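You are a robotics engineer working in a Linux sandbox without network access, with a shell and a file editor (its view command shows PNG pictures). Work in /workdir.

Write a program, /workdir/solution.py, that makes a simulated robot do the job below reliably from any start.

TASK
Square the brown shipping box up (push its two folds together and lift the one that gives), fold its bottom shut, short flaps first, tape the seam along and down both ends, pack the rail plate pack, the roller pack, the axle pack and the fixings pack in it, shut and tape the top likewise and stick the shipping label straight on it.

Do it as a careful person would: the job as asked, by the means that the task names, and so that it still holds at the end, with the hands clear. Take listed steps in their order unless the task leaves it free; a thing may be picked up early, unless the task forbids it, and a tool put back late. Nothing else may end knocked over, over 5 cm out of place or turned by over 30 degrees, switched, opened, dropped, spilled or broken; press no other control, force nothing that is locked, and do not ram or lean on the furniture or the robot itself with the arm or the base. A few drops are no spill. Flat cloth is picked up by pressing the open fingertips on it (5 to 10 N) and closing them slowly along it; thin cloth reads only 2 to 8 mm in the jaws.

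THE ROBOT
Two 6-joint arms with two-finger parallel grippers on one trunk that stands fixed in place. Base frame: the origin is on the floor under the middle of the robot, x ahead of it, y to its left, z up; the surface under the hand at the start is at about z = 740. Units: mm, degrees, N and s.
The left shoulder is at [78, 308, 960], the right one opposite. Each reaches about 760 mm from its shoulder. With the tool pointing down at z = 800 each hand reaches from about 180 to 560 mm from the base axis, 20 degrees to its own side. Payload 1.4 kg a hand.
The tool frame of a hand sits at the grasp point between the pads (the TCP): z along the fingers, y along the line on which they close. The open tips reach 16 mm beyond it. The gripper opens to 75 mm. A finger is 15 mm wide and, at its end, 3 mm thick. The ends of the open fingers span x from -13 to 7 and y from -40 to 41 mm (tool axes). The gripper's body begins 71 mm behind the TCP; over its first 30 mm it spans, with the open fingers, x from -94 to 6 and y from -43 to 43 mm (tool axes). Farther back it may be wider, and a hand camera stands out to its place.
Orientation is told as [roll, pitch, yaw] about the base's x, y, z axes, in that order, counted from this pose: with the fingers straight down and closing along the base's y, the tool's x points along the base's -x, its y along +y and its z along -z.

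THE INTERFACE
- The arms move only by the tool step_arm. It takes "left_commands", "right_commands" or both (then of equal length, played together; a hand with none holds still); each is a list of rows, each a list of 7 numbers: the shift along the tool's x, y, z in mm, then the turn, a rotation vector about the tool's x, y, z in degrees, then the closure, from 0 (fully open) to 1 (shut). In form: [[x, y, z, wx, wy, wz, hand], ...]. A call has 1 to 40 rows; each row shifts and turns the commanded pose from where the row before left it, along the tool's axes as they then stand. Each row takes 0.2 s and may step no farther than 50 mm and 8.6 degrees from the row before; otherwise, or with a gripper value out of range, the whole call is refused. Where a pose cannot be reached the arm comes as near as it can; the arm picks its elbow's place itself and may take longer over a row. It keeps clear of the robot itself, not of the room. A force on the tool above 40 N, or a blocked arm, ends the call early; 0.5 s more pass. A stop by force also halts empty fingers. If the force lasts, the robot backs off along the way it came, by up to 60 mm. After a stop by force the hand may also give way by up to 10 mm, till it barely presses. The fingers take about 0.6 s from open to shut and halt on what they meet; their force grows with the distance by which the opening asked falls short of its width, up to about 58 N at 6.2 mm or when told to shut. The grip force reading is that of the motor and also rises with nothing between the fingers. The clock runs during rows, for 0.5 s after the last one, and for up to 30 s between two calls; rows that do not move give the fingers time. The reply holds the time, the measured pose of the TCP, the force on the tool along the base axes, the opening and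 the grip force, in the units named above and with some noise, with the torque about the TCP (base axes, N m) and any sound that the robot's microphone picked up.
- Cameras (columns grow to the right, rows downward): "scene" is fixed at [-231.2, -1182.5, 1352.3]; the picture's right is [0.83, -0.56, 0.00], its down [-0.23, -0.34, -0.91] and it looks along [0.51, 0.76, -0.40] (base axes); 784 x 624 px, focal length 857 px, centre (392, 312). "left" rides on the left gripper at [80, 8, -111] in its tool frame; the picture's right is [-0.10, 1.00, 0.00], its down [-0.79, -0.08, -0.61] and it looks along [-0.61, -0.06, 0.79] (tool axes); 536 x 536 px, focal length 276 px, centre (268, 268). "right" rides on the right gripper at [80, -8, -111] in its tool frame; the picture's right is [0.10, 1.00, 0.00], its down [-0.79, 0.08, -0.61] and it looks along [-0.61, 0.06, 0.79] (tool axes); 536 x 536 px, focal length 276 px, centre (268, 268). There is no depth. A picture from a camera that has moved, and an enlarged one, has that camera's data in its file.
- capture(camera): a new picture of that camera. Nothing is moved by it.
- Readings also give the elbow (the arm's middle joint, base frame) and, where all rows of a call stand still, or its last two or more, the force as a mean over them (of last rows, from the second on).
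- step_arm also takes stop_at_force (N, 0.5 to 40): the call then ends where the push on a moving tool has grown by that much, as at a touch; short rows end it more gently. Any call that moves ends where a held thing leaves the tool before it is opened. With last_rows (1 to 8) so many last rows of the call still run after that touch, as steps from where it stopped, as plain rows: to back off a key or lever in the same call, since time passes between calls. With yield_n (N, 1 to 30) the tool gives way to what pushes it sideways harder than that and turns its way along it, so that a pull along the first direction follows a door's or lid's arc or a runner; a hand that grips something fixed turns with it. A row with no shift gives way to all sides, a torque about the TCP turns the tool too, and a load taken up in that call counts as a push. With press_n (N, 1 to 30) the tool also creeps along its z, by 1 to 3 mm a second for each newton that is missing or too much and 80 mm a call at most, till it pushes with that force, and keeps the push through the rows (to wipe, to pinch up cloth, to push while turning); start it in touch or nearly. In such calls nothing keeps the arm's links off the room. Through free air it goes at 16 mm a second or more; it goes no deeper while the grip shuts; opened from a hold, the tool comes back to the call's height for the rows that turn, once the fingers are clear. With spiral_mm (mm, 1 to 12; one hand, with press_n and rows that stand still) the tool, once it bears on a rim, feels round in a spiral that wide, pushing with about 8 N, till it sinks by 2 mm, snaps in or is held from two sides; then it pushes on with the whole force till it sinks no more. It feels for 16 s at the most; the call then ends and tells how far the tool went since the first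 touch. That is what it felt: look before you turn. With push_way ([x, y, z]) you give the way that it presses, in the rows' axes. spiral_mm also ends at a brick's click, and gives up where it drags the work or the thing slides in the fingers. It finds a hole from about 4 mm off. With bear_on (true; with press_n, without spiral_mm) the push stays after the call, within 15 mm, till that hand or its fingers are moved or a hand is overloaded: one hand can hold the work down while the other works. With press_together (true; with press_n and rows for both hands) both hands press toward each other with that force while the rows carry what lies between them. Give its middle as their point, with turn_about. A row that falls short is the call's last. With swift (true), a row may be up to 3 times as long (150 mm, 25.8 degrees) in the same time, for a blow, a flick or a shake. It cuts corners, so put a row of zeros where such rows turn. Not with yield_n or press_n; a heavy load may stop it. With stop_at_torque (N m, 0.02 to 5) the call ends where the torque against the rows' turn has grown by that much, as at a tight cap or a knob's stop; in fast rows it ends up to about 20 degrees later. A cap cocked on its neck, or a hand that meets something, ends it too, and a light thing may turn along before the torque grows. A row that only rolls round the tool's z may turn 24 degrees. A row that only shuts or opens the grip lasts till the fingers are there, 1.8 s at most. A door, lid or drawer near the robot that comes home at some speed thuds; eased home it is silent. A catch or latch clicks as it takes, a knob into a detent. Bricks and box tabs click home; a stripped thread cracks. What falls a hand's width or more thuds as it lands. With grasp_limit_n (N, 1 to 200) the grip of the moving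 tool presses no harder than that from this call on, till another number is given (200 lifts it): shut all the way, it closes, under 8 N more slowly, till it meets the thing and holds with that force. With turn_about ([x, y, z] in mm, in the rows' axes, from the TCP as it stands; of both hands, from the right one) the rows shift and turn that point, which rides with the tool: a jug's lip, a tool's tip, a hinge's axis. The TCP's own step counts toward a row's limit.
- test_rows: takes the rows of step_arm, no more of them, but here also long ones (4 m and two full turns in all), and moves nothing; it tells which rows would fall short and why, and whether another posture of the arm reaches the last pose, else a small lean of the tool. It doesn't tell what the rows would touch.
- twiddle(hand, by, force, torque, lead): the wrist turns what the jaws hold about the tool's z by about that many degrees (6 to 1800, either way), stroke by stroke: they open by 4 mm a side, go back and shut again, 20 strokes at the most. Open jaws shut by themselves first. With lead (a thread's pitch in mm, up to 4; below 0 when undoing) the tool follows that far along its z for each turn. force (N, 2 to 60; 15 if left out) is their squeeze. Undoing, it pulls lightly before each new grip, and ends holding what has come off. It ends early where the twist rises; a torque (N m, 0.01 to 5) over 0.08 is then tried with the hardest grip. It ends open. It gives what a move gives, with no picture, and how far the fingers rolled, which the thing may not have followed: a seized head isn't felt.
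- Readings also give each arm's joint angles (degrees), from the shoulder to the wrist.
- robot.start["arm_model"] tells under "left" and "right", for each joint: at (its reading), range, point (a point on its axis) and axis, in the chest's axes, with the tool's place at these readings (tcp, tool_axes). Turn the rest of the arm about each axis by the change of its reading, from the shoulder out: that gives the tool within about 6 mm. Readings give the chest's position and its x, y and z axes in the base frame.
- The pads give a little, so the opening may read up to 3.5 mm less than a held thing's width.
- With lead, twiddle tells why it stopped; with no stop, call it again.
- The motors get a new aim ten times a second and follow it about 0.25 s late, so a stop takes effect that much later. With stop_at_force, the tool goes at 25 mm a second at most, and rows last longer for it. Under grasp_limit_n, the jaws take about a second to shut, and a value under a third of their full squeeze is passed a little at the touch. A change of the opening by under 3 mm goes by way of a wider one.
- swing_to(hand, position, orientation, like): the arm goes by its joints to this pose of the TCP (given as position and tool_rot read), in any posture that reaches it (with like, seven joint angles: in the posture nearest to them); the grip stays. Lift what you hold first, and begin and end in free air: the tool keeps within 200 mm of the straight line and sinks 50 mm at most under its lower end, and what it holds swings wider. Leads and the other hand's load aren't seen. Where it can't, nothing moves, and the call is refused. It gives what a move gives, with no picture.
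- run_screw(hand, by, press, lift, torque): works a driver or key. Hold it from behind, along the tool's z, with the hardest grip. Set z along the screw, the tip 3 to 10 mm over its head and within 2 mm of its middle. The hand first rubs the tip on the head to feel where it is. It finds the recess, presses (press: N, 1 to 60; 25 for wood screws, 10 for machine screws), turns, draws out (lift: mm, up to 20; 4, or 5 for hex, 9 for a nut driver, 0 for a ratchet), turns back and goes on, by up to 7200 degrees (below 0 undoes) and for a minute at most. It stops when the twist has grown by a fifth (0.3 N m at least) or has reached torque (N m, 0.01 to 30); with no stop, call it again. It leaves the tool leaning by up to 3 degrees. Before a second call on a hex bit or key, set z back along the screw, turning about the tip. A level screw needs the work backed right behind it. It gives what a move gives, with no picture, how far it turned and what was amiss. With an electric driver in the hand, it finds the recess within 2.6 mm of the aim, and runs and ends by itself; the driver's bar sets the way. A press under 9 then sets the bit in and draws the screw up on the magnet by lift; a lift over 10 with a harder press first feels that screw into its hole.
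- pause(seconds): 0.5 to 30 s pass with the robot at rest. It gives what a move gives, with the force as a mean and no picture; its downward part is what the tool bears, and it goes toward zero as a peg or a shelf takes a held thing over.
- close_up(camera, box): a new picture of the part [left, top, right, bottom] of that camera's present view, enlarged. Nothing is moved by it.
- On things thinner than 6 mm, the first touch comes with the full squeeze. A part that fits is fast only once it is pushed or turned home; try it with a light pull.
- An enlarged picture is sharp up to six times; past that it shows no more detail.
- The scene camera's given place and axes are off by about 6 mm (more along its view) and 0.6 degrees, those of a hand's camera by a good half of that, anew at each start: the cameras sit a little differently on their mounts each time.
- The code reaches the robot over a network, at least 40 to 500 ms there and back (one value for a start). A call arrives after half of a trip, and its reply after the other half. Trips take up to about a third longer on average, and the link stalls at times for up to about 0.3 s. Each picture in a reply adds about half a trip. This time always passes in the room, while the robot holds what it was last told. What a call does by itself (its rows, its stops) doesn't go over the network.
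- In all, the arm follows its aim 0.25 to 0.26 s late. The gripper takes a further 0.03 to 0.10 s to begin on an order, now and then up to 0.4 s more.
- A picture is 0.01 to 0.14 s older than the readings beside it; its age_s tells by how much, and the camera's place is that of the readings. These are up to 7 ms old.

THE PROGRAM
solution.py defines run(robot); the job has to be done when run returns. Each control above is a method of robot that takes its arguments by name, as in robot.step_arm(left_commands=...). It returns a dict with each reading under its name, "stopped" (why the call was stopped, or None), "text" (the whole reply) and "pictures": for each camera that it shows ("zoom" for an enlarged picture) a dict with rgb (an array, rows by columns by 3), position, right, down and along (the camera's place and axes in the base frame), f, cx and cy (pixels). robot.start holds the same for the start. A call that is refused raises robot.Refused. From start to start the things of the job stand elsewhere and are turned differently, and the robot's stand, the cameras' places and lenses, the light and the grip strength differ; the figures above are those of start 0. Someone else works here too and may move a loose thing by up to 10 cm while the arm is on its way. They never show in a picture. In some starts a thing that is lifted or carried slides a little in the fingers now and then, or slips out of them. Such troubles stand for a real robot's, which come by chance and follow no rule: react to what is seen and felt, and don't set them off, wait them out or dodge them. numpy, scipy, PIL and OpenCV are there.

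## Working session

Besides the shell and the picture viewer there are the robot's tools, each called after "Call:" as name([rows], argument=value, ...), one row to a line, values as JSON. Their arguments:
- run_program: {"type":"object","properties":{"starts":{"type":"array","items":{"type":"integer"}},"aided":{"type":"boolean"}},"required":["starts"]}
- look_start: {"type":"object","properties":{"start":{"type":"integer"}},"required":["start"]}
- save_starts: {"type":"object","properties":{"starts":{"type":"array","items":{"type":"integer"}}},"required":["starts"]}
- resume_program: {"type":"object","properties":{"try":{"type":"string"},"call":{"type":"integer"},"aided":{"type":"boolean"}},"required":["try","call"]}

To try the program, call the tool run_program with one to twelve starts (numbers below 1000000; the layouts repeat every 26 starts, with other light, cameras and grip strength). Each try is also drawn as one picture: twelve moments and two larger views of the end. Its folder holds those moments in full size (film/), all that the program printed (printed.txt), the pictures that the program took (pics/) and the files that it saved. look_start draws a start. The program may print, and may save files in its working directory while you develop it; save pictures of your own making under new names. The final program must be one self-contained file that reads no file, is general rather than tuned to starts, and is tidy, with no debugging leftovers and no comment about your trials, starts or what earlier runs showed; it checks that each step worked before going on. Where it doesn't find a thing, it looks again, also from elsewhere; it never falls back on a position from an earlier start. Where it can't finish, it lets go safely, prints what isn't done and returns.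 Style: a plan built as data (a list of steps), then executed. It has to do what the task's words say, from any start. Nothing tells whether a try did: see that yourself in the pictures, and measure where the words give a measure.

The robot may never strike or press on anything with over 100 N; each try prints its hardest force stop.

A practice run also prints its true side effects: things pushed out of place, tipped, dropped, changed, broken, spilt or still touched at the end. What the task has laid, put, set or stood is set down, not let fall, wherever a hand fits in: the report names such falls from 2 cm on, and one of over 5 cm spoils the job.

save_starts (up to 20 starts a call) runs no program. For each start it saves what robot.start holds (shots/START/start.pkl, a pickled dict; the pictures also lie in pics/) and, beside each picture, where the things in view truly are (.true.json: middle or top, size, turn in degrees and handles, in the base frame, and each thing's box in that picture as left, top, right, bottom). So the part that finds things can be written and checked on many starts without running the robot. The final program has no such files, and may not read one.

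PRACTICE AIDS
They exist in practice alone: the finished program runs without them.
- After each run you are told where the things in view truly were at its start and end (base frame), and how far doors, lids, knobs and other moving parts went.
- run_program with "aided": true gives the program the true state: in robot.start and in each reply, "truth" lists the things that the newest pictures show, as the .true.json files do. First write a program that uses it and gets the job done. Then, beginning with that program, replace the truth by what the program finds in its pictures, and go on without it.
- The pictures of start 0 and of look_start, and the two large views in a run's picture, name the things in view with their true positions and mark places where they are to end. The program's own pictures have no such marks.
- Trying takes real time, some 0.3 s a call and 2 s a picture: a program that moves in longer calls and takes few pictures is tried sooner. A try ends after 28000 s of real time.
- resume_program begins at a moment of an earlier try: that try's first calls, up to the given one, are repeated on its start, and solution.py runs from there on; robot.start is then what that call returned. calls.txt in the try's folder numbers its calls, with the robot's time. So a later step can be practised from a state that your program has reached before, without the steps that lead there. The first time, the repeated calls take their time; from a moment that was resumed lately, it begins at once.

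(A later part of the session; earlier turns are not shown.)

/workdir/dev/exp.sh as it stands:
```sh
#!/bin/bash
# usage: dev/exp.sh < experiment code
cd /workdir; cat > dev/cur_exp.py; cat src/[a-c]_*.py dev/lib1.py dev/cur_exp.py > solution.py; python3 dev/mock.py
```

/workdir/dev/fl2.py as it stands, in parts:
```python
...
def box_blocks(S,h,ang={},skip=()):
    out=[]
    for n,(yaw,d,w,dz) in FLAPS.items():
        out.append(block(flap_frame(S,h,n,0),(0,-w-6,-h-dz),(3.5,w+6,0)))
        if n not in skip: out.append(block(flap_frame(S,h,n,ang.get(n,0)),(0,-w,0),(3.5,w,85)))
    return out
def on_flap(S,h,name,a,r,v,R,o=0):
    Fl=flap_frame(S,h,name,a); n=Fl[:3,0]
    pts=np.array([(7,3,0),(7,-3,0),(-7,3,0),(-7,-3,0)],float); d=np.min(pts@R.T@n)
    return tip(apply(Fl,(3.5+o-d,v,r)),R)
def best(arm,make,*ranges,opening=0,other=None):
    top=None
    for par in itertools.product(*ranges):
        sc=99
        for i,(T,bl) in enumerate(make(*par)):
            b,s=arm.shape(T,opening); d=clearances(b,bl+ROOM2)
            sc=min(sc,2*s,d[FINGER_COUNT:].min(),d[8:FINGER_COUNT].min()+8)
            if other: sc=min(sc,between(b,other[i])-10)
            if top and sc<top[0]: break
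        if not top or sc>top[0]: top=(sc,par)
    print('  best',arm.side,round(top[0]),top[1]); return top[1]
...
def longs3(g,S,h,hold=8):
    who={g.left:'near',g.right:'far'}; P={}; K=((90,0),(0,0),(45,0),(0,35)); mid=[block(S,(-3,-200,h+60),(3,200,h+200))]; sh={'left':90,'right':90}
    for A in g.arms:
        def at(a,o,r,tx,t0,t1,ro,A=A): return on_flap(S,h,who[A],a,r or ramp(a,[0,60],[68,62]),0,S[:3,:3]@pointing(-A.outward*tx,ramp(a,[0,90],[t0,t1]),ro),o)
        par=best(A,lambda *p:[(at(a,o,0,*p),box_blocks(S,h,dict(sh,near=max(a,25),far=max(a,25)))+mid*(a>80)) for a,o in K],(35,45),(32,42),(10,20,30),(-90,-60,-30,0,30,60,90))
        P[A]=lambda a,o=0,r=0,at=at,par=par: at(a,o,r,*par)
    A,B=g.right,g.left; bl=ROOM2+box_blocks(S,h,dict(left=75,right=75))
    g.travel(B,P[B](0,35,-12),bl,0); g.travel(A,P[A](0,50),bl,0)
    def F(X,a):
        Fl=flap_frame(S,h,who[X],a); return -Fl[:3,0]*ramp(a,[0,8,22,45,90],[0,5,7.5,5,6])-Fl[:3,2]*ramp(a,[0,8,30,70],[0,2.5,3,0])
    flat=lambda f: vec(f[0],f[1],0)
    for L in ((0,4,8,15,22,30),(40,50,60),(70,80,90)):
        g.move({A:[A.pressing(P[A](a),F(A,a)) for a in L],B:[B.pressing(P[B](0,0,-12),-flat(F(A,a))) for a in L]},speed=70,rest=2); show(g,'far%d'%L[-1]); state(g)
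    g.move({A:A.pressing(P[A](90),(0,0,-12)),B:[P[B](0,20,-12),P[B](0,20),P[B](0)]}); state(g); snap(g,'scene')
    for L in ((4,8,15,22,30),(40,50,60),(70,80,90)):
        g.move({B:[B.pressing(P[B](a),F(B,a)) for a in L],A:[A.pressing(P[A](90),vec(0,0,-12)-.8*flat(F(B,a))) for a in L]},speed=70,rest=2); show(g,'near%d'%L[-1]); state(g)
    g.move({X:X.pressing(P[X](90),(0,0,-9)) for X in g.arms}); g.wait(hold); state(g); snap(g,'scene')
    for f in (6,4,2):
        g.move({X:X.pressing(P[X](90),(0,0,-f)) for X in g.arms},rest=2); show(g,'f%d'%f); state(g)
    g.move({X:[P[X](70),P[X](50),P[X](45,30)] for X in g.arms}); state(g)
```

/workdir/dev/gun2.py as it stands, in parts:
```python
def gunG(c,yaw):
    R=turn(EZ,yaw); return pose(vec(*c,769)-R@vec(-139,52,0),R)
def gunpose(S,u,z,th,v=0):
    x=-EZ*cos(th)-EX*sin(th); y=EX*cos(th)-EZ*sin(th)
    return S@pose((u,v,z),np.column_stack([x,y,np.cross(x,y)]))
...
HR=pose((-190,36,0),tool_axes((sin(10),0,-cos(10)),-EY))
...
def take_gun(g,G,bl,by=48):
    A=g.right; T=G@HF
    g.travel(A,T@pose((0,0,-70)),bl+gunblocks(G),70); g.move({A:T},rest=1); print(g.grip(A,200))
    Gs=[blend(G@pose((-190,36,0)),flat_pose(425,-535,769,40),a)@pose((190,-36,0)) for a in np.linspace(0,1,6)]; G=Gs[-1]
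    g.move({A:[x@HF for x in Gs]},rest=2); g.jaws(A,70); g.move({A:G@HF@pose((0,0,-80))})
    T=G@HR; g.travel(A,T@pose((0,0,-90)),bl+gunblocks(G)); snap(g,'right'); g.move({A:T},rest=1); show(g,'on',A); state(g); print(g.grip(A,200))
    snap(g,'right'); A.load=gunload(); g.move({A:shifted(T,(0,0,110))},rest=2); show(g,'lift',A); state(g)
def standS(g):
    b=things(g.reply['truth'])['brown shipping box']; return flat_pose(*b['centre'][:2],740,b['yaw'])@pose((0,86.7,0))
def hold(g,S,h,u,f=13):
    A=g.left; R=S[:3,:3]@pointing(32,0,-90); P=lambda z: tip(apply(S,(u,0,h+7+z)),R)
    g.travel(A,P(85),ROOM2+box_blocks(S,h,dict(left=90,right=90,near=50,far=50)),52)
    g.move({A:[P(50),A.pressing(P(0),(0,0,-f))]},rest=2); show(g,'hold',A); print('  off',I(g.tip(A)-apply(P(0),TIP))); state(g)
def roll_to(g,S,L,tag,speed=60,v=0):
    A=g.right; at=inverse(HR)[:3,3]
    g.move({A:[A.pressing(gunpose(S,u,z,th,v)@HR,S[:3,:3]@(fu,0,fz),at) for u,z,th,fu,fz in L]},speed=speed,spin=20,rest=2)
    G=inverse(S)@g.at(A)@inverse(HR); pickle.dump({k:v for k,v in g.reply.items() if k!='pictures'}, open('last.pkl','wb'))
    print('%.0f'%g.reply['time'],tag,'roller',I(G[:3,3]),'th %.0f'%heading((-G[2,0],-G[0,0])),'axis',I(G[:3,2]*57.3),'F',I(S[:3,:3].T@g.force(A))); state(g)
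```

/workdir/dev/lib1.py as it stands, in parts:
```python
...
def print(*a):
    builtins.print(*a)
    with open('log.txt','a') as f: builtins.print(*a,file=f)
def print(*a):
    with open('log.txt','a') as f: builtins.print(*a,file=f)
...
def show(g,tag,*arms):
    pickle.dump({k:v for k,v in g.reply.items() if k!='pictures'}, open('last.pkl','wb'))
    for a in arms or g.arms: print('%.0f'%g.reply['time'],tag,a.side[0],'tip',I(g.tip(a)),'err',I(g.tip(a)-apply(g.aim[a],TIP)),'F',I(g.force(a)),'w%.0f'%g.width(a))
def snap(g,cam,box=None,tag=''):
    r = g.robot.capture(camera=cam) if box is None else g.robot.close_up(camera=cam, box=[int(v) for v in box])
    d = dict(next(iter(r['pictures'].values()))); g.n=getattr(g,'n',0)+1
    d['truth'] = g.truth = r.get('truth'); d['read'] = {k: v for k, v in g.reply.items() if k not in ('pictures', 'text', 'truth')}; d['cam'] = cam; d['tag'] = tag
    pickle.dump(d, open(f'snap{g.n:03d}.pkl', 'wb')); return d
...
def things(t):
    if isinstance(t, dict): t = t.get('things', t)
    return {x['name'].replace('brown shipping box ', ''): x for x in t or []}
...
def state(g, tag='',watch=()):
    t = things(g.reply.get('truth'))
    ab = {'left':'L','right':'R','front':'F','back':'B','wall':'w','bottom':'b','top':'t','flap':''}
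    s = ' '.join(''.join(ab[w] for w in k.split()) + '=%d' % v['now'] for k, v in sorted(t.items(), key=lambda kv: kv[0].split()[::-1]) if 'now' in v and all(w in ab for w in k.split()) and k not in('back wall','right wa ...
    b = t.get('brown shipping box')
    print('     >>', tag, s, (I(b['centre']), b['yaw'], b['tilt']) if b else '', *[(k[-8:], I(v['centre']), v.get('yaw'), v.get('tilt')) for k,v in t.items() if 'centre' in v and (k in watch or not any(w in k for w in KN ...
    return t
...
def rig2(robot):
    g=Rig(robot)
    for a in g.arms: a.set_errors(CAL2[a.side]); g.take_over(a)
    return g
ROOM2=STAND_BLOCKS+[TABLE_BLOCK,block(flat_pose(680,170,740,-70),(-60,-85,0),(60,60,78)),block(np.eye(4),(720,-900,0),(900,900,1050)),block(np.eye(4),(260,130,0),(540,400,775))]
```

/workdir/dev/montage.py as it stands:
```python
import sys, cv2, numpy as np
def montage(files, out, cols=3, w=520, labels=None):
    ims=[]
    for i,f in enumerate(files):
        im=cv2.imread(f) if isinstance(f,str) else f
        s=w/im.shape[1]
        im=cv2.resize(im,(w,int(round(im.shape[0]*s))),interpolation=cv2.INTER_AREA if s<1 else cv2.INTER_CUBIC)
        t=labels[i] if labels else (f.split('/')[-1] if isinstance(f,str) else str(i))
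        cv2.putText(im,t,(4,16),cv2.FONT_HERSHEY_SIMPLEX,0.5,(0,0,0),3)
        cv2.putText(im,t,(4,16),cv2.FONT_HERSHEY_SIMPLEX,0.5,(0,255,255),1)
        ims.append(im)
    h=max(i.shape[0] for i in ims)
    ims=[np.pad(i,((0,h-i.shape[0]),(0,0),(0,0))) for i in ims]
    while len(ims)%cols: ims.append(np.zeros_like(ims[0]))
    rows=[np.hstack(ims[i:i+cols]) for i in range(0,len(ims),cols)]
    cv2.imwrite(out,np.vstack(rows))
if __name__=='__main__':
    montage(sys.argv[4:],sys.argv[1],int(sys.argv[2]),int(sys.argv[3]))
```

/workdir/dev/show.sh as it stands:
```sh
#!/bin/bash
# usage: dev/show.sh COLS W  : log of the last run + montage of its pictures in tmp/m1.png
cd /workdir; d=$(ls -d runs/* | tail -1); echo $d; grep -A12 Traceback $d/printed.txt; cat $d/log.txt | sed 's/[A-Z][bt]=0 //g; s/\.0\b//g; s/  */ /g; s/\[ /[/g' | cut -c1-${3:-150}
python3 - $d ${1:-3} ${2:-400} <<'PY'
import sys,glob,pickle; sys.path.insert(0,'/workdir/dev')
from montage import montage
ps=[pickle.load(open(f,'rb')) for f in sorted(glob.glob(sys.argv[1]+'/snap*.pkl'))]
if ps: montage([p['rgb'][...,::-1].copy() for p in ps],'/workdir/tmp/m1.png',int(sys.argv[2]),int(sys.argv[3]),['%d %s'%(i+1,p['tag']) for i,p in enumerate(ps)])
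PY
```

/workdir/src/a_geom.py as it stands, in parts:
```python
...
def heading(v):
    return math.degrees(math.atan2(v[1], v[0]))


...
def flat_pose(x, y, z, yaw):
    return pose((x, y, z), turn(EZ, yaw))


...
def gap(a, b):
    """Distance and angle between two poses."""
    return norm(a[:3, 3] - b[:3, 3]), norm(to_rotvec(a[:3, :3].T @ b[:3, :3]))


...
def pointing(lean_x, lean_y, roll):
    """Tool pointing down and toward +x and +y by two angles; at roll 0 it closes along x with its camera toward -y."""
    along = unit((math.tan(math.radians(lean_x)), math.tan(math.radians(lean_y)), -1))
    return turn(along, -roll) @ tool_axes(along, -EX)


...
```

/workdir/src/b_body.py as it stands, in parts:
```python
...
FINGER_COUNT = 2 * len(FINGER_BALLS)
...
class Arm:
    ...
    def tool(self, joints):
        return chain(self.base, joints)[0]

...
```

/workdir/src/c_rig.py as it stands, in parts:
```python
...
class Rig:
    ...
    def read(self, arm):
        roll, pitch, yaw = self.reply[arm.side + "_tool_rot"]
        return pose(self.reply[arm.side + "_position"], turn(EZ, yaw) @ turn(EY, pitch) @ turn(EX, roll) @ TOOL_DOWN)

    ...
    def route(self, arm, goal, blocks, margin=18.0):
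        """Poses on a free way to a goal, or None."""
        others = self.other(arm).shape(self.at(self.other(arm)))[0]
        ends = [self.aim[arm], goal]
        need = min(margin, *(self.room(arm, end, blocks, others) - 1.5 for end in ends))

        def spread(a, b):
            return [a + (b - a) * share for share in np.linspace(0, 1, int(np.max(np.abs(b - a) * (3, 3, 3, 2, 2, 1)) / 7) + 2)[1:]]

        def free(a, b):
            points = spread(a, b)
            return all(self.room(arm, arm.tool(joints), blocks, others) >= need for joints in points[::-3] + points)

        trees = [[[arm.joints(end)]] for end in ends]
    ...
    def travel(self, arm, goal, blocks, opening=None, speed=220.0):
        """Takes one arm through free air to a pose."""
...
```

```bash
cd /workdir && dev/show.sh 2 440 100
```

```text
runs/034_start2
 best left 15 (45, 42, 30, 30)
 best right 14 (45, 32, 10, 0)
534 far30 l tip 338,-100,928 err 0,1,5 F -1,0,0 w0
534 far30 r tip 436,-96,954 err 2,1,2 F 1,0,1 w0
 >> Bb=-1 Lb=91 Rb=90 Lw=88 ('283,-156,876', -41, 90)
535 far60 l tip 325,-105,923 err 0,1,5 F 0,1,0 w0
535 far60 r tip 428,-100,949 err 2,1,10 F 3,-1,4 w0
 >> Bb=-1 Lb=91 Rb=90 Lw=87 ('280,-158,876', -44, 90)
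537 far90 l tip 314,-110,920 err 1,1,6 F -1,0,0 w0
537 far90 r tip 424,-101,941 err -2,4,38 F 0,-2,12 w0
 >> Bb=-4 Fb=-2 Lb=91 Rb=90 Bt=1 Lw=87 ('280,-157,876', -45, 90)
 >> Bb=-1 Fb=-8 Lb=92 Rb=120 Bt=1 Ft=3 Lw=87 ('268,-173,876', -42, 89)
542 near30 l tip 355,-79,968 err 0,-11,28 F -3,1,4 w0
542 near30 r tip 408,-115,894 err 8,6,18 F 0,1,6 w0
 >> Bb=-6 Fb=-8 Lb=92 Rb=119 Ft=4 Lw=87 ('266,-174,876', -41, 90)
543 near60 l tip 375,-87,971 err 6,-13,50 F -6,3,9 w0
543 near60 r tip 412,-116,892 err 1,5,17 F 1,0,5 w0
 >> Bb=-13 Fb=-8 Lb=92 Rb=120 Bt=1 Ft=3 Lw=88 ('269,-172,876', -43, 90)
545 near90 l tip 395,-83,928 err 32,-13,48 F 2,0,6 w0
545 near90 r tip 418,-118,889 err -3,3,13 F -1,-1,3 w0
 >> Bb=-58 Fb=-1 Lb=92 Rb=122 Bt=-5 Ft=1 Lw=87 ('265,-179,877', -44, 90)
 >> Bb=-62 Fb=-1 Lb=92 Rb=118 Bt=-5 Ft=1 Lw=87 ('265,-179,876', -44, 90)
556 f6 l tip 384,-82,918 err 22,-11,38 F 1,-1,5 w0
556 f6 r tip 425,-106,902 err -1,0,-1 F -1,0,0 w0
 >> Bb=-64 Fb=-1 Lb=92 Rb=110 Bt=-4 Ft=1 Lw=87 ('265,-178,877', -44, 90)
558 f4 l tip 383,-84,919 err 13,-3,22 F -1,-1,3 w0
558 f4 r tip 428,-102,913 err 1,0,0 F 0,1,0 w0
 >> Bb=-59 Fb=-1 Lb=92 Rb=102 Bt=-2 Ft=1 Lw=87 ('271,-173,882', -44, 92)
559 f2 l tip 381,-91,926 err 4,-1,12 F -1,2,1 w0
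559 f2 r tip 430,-97,920 err 2,0,-4 F 1,0,-1 w0
 >> Bb=-53 Fb=-1 Lb=92 Rb=97 Bt=-1 Ft=1 Lw=87 ('272,-171,884', -45, 92)
 >> Bb=-36 Fb=-1 Lb=92 Rb=92 Ft=1 Lw=87 ('265,-160,876', -49, 90)
[330.4 -103.1 740. ] -49.00000000000001
21.7
584 on r tip 431,-534,755 err 4,0,2 F -2,2,0 w70
 >> Bb=-36 Fb=-1 Lb=92 Rb=92 Ft=1 Lw=87 ('265,-160,876', -49, 90) ('tape gun', '457,-487,769', 39, 0
21.7
588 lift r tip 436,-534,863 err 9,0,0 F 1,0,-5 w22
 >> Bb=-36 Fb=-1 Lb=92 Rb=92 Ft=1 Lw=87 ('265,-160,876', -49, 90) ('tape gun', '460,-487,878', 40, 1
596 hold l tip 405,-10,918 err 38,-9,43 F 2,3,12 w53
 off 8,32,-16
 >> Bb=-36 Fb=-1 Lb=102 Rb=91 Bt=2 Ft=1 Lw=87 ('307,-123,924', -49, 109) ('tape gun', '460,-487,878'
605 near roller 171,6,144 th 10 axis 1,-57,-1 F 1,0,-4
 >> Bb=-36 Fb=-1 Lb=102 Rb=91 Bt=2 Ft=1 Lw=87 ('307,-123,924', -49, 109) ('tape gun', '449,-337,1011
```

View /workdir/tmp/m1.png

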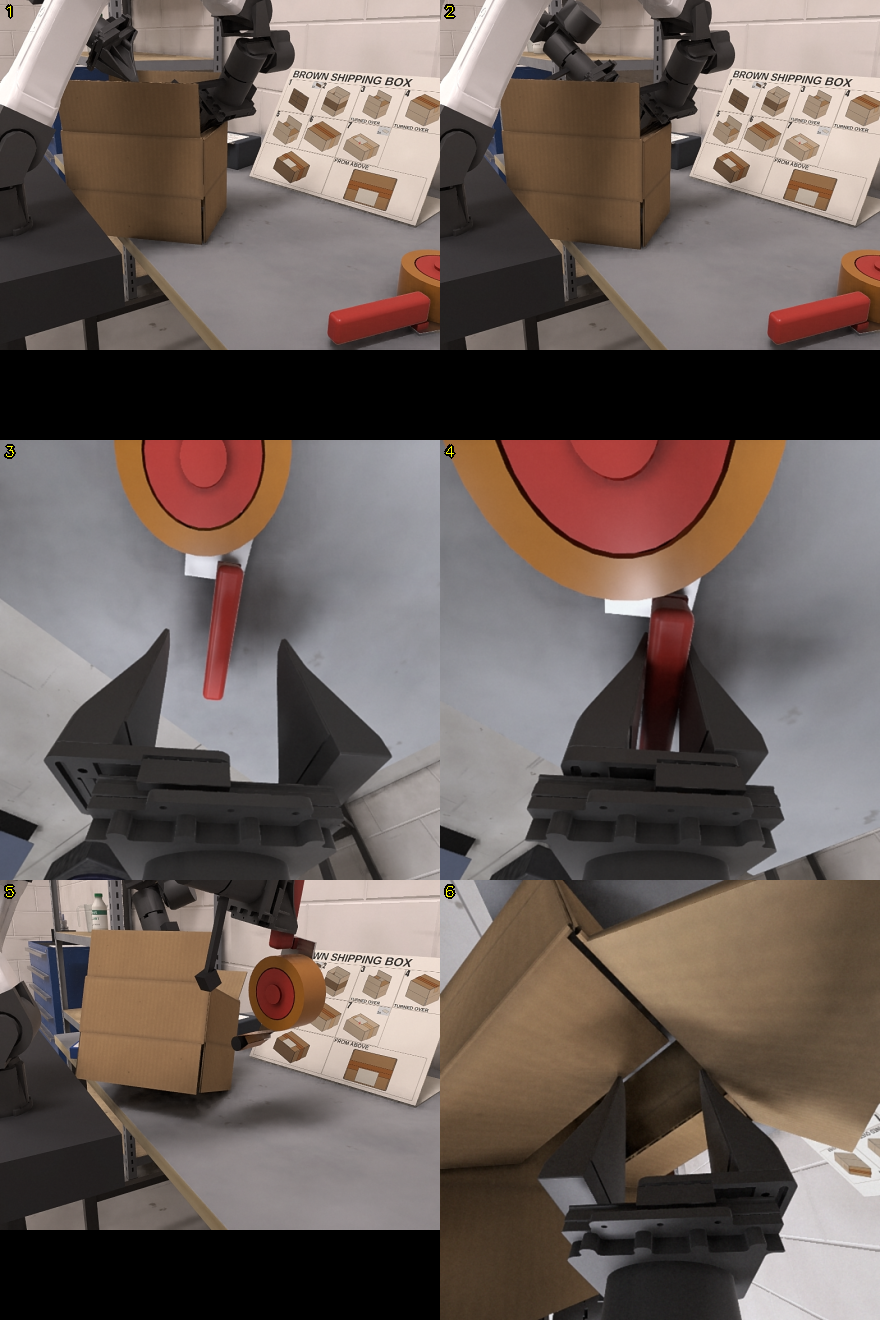

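```bash
cd /workdir && python3 - <<'E'
s=open('src/c_rig.py').read()
s=s.replace('''        need = min(margin, *(self.room(arm, end, blocks, others) - 1.5 for end in ends))
''','''        rooms = [self.room(arm, end, blocks, others) for end in ends]
        if rooms[1] < 0:
            return None

        def roomy(tool):
            room = self.room(arm, tool, blocks, others)
            return room >= margin or any(room >= there - 3 + 0.15 * np.dot(gap(tool, end), (1, 2)) for end, there in zip(ends, rooms))
''').replace("return all(self.room(arm, arm.tool(joints), blocks, others) >= need for joints in points[::-3] + points)","return all(roomy(arm.tool(joints)) for joints in points[::-4] + points)")
open('src/c_rig.py','w').write(s)
s=open('dev/fl2.py').read()
s=s.replace("    g.travel(B,P[B](0,35,-12),bl,0); g.travel(A,P[A](0,50),bl,0)\n","""    Wl=lambda o,*p: on_flap(S,h,who[B],0,-14,0,S[:3,:3]@pointing(*p),o)
    wp=best(B,lambda *p:[(Wl(o,*p),bl) for o in (0,30)],(0,20,40),(30,40,50),(-90,-60,-30,0,30,60,90)); W=lambda o: Wl(o,*wp)
    g.travel(B,W(30),bl,0); g.travel(A,P[A](0,50),bl,0); state(g)
""").replace("P[B](0,0,-12)","W(0)").replace("P[B](0,20,-12)","W(20)")
s=s.replace("d[8:FINGER_COUNT].min()+8","d[8:FINGER_COUNT].min()+8,2*d[4:8].min()+16")
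s=s.replace("for f in (6,4,2):","for f in (5,2):").replace("show(g,'near%d'%L[-1])","show(g,'near%d'%L[-1],B)").replace("show(g,'far%d'%L[-1])","show(g,'far%d'%L[-1],A)")
open('dev/fl2.py','w').write(s)
E
( cat dev/fl2.py dev/gun2.py; cat <<'E'
def run(robot):
    g=rig2(robot); S=flat_pose(406,-96,740,-81); h=186.5
    longs3(g,S,h)
    S2=standS(g); print(S2[:3,3],heading(S2[:3,0]))
    if hasattr(robot,'T'): S2=S
    elif gap(S,S2)[1]>12 or things(g.reply['truth'])['front bottom flap']['now']<40: return
    S=S2; bl=ROOM2+box_blocks(S,h,dict(left=90,right=90,near=50,far=50))
    take_gun(g,gunG((512,-561),-10),bl)
    hold(g,S,h,-55)
    g.travel(g.right,gunpose(S,180,140,10)@HR,ROOM2+box_blocks(S,h,dict(left=90,right=90,near=90,far=90)))
    roll_to(g,S,[(170,140,10,0,0)],'near'); snap(g,'scene'); snap(g,'left')
E
) | sed "s/ snap(g,'right');//" | sed "s/^   A.load=gunload/    A.load=gunload/" | FROM=/workdir/runs/028_start2/last.pkl dev/exp.sh
```

```text
  best left 15 (45, 42, 30, 30)
  best right 14 (45, 32, 10, 0)
  best left 16 (40, 50, -60)
```

Call:
resume_program(try="032_start2", call=103, aided=true)

```text
start 2: the program crashed; ended at 600 s after 30 calls; force stops 0; side effects: order back bottom is still touched; order gun is still touched; picture: runs/035_start2/film.png
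truly, at the start (base frame, mm): brown shipping box middle [428.0, -150.0, 742.0], turned -75.0 degrees; rail plate pack middle [421.0, 72.0, 754.0], turned 174.0 degrees; brown shipping box inside top [385.0, -162.0, 828.0], turned -75.0 degrees; roller pack middle [397.0, 161.0, 755.0], turned 19.0 degrees; axle pack middle [502.0, 164.0, 751.0], turned 88.0 degrees; fixings pack middle [419.0, 299.0, 757.0], turned 63.0 degrees; shipping label middle [655.0, 160.0, 815.0], turned -70.0 degrees; brown shipping box left bottom flap middle [332.0, -140.0, 749.0], turned to 0.0 degrees (shut 90.0, open 0.0); brown shipping box front bottom flap middle [338.0, -175.0, 742.0], turned to 0.0 degrees (shut 90.0, open 0.0); brown shipping box left wall middle [419.0, -116.0, 749.0], turned to 2.0 degrees (shut 90.0, open 0.0); brown shipping box left top flap middle [506.0, -93.0, 749.0], turned to 0.0 degrees (shut 90.0, open 0.0); brown shipping box front top flap middle [519.0, -126.0, 742.0], turned to 0.0 degrees (shut 90.0, open 0.0); brown shipping box back bottom flap middle [382.0, -339.0, 752.0], turned to 0.0 degrees (shut 90.0, open 0.0); brown shipping box back wall middle [473.0, -314.0, 752.0], turned to 178.0 degrees (shut 90.0, open 0.0); brown shipping box right bottom flap middle [395.0, -372.0, 745.0], turned to -0.0 degrees (shut 90.0, open 0.0); brown shipping box right wall middle [482.0, -348.0, 745.0], turned to 2.0 degrees (shut 90.0, open 0.0)
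truly, at the end (base frame, mm): brown shipping box middle [302.0, -90.0, 914.0], turned -95.0 degrees; rail plate pack middle [308.0, 291.0, 754.0], turned -122.0 degrees; brown shipping box inside top [396.0, -98.0, 937.0], turned -95.0 degrees; red tape gun middle [452.0, -490.0, 862.0], turned 40.0 degrees; brown shipping box back bottom flap middle [483.0, -112.0, 965.0], turned to 11.4 degrees (shut 90.0, open 0.0); brown shipping box left bottom flap middle [402.0, -23.0, 938.0], turned to 91.7 degrees (shut 90.0, open 0.0); brown shipping box front bottom flap middle [348.0, -94.0, 990.0], turned to 37.8 degrees (shut 90.0, open 0.0); brown shipping box left wall middle [396.0, 21.0, 893.0], turned to 87.7 degrees (shut 90.0, open 0.0); brown shipping box back wall middle [469.0, -111.0, 872.0], turned to 92.3 degrees (shut 90.0, open 0.0); brown shipping box right bottom flap middle [391.0, -180.0, 938.0], turned to 90.5 degrees (shut 90.0, open 0.0); brown shipping box right wall middle [375.0, -222.0, 893.0], turned to 87.7 degrees (shut 90.0, open 0.0); brown shipping box left top flap middle [375.0, 24.0, 806.0], turned to -1.4 degrees (shut 90.0, open 0.0); brown shipping box back top flap middle [445.0, -109.0, 782.0], turned to 1.6 degrees (shut 90.0, open 0.0); brown shipping box front top flap middle [280.0, -88.0, 823.0], turned to 1.0 degrees (shut 90.0, open 0.0); brown shipping box right top flap middle [353.0, -219.0, 806.0], turned to 1.4 degrees (shut 90.0, open 0.0); leaflet middle [785.0, -156.0, 873.0], turned -77.0 degrees
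truly, parts that move: brown shipping box left bottom flap turns from 90 (shut) to 0 (open) degrees: 0 at the start, 0 to 92.2 on the way, 91.7 at the end; brown shipping box front bottom flap turns from 90 (shut) to 0 (open) degrees: 0 at the start, -1.4 to 67.4 on the way, 37.8 at the end; brown shipping box left wall turns from 90 (shut) to 0 (open) degrees: 2 at the start, 2 to 92.1 on the way, 87.7 at the end; brown shipping box left top flap turns from 90 (shut) to 0 (open) degrees: 0 at the start, -1.4 to 0 on the way, -1.4 at the end; brown shipping box front top flap turns from 90 (shut) to 0 (open) degrees: 0 at the start, -0.5 to 5.8 on the way, 1 at the end; brown shipping box back bottom flap turns from 90 (shut) to 0 (open) degrees: 0 at the start, -1.2 to 24.8 on the way, 11.4 at the end; brown shipping box back wall turns from 90 (shut) to 0 (open) degrees: 178 at the start, 87.9 to 178 on the way, 92.3 at the end; brown shipping box right bottom flap turns from 90 (shut) to 0 (open) degrees: -0 at the start, -0 to 91.1 on the way, 90.5 at the end
Traceback (most recent call last):
  File "solution.py", line 578, in run
    hold(g,S,h,-55)
    ~~~~^^^^^^^^^^^
  File "solution.py", line 564, in hold
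    g.move({A:[P(50),A.pressing(P(0),(0,0,-f))]},rest=2); show(g,'hold',A); print('  off',I(g.tip(A)-apply(P(0),TIP))); state(g)
    ~~~~~~^^^^^^^^^^^^^^^^^^^^^^^^^^^^^^^^^^^^^^^^^^^^^^
  File "solution.py", line 354, in move
    raise Trouble(self.reply["stopped"] or "a pose was out of reach")
<run_path>.Trouble: stopped in row 10 (left hand): the arm was blocked (hand on something outside); the commanded pose is now the measured one
```

```bash
cd /workdir && dev/show.sh 2 400 100
```

```text
runs/035_start2
Traceback (most recent call last):
  File "solution.py", line 578, in run
    hold(g,S,h,-55)
    ~~~~^^^^^^^^^^^
  File "solution.py", line 564, in hold
    g.move({A:[P(50),A.pressing(P(0),(0,0,-f))]},rest=2); show(g,'hold',A); print('  off',I(g.tip(A)-apply(P(0),TIP))); state(g)
    ~~~~~~^^^^^^^^^^^^^^^^^^^^^^^^^^^^^^^^^^^^^^^^^^^^^^
  File "solution.py", line 354, in move
    raise Trouble(self.reply["stopped"] or "a pose was out of reach")
536 far30 r tip 475,-93,969 err 41,4,16 F 7,1,2 w0
 >> Bb=24 Fb=-1 Lb=92 Rb=91 Lw=87 ('308,-109,876', -81, 90)
538 far60 r tip 471,-93,968 err 45,7,29 F 7,1,6 w0
 >> Bb=24 Fb=-1 Lb=92 Rb=91 Ft=2 Lw=87 ('304,-109,876', -81, 90)
540 far90 r tip 474,-93,959 err 48,13,56 F 5,0,11 w0
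 >> Bb=24 Fb=-1 Lb=92 Rb=91 Bt=-1 Ft=3 Lw=87 ('302,-110,876', -81, 90)
 >> Bb=14 Fb=13 Lb=91 Rb=90 Bt=-4 Ft=1 Lw=87 ('269,-101,877', -87, 90)
547 near30 l tip 343,-90,965 err -12,-22,26 F -3,-1,2 w0
 >> Bb=11 Fb=65 Lb=91 Rb=90 Bt=-9 Ft=4 Lw=87 ('260,-98,876', -88, 90)
548 near60 l tip 370,-84,943 err 1,-10,22 F 1,0,0 w0
 >> Bb=11 Fb=65 Lb=91 Rb=90 Bt=-10 Ft=5 Lw=87 ('258,-99,876', -88, 90)
550 near90 l tip 381,-89,942 err 19,-18,61 F -8,5,12 w0
 >> Bb=12 Fb=66 Lb=91 Rb=90 Bt=-5 Ft=1 Lw=89 ('268,-98,876', -90, 90)
 >> Bb=12 Fb=67 Lb=91 Rb=90 Bt=-4 Lw=89 ('269,-98,876', -90, 90)
561 f5 l tip 383,-90,942 err 17,-14,54 F -6,5,10 w0
561 f5 r tip 458,-109,916 err 32,-5,7 F 6,1,3 w0
 >> Bb=12 Fb=66 Lb=91 Rb=90 Bt=-4 Lw=89 ('269,-98,876', -90, 90)
562 f2 l tip 382,-95,949 err 6,-4,34 F -3,4,6 w0
562 f2 r tip 455,-107,919 err 27,-10,-5 F 6,-2,1 w0
 >> Bb=11 Fb=61 Lb=91 Rb=90 Bt=-3 Ft=1 Lw=89 ('267,-98,876', -91, 90)
 >> Bb=10 Fb=37 Lb=91 Rb=90 Bt=-1 Ft=1 Lw=92 ('259,-95,876', -95, 90)
[345.4 -102.6 740. ] -95
21.7
587 on r tip 430,-533,755 err 4,1,2 F 0,0,0 w70
 >> Bb=10 Fb=37 Lb=91 Rb=90 Bt=-1 Ft=1 Lw=92 ('259,-95,876', -95, 90) ('tape gun', '459,-487,769', 4
21.7
591 lift r tip 436,-534,862 err 9,0,-1 F 1,1,-5 w22
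 >> Bb=10 Fb=37 Lb=91 Rb=90 Bt=-1 Ft=1 Lw=92 ('259,-95,876', -95, 90) ('tape gun', '462,-486,877', 4
```

```bash
cd /workdir; ls; ls runs | tail -10
```

```text
dev
pics
runs
shots
solution.py
src
src_old
start0
tmp
028_start2
029_start2
030_start2
031_start12
031_start15
031_start2
032_start2
033_start2
034_start2
035_start2
```

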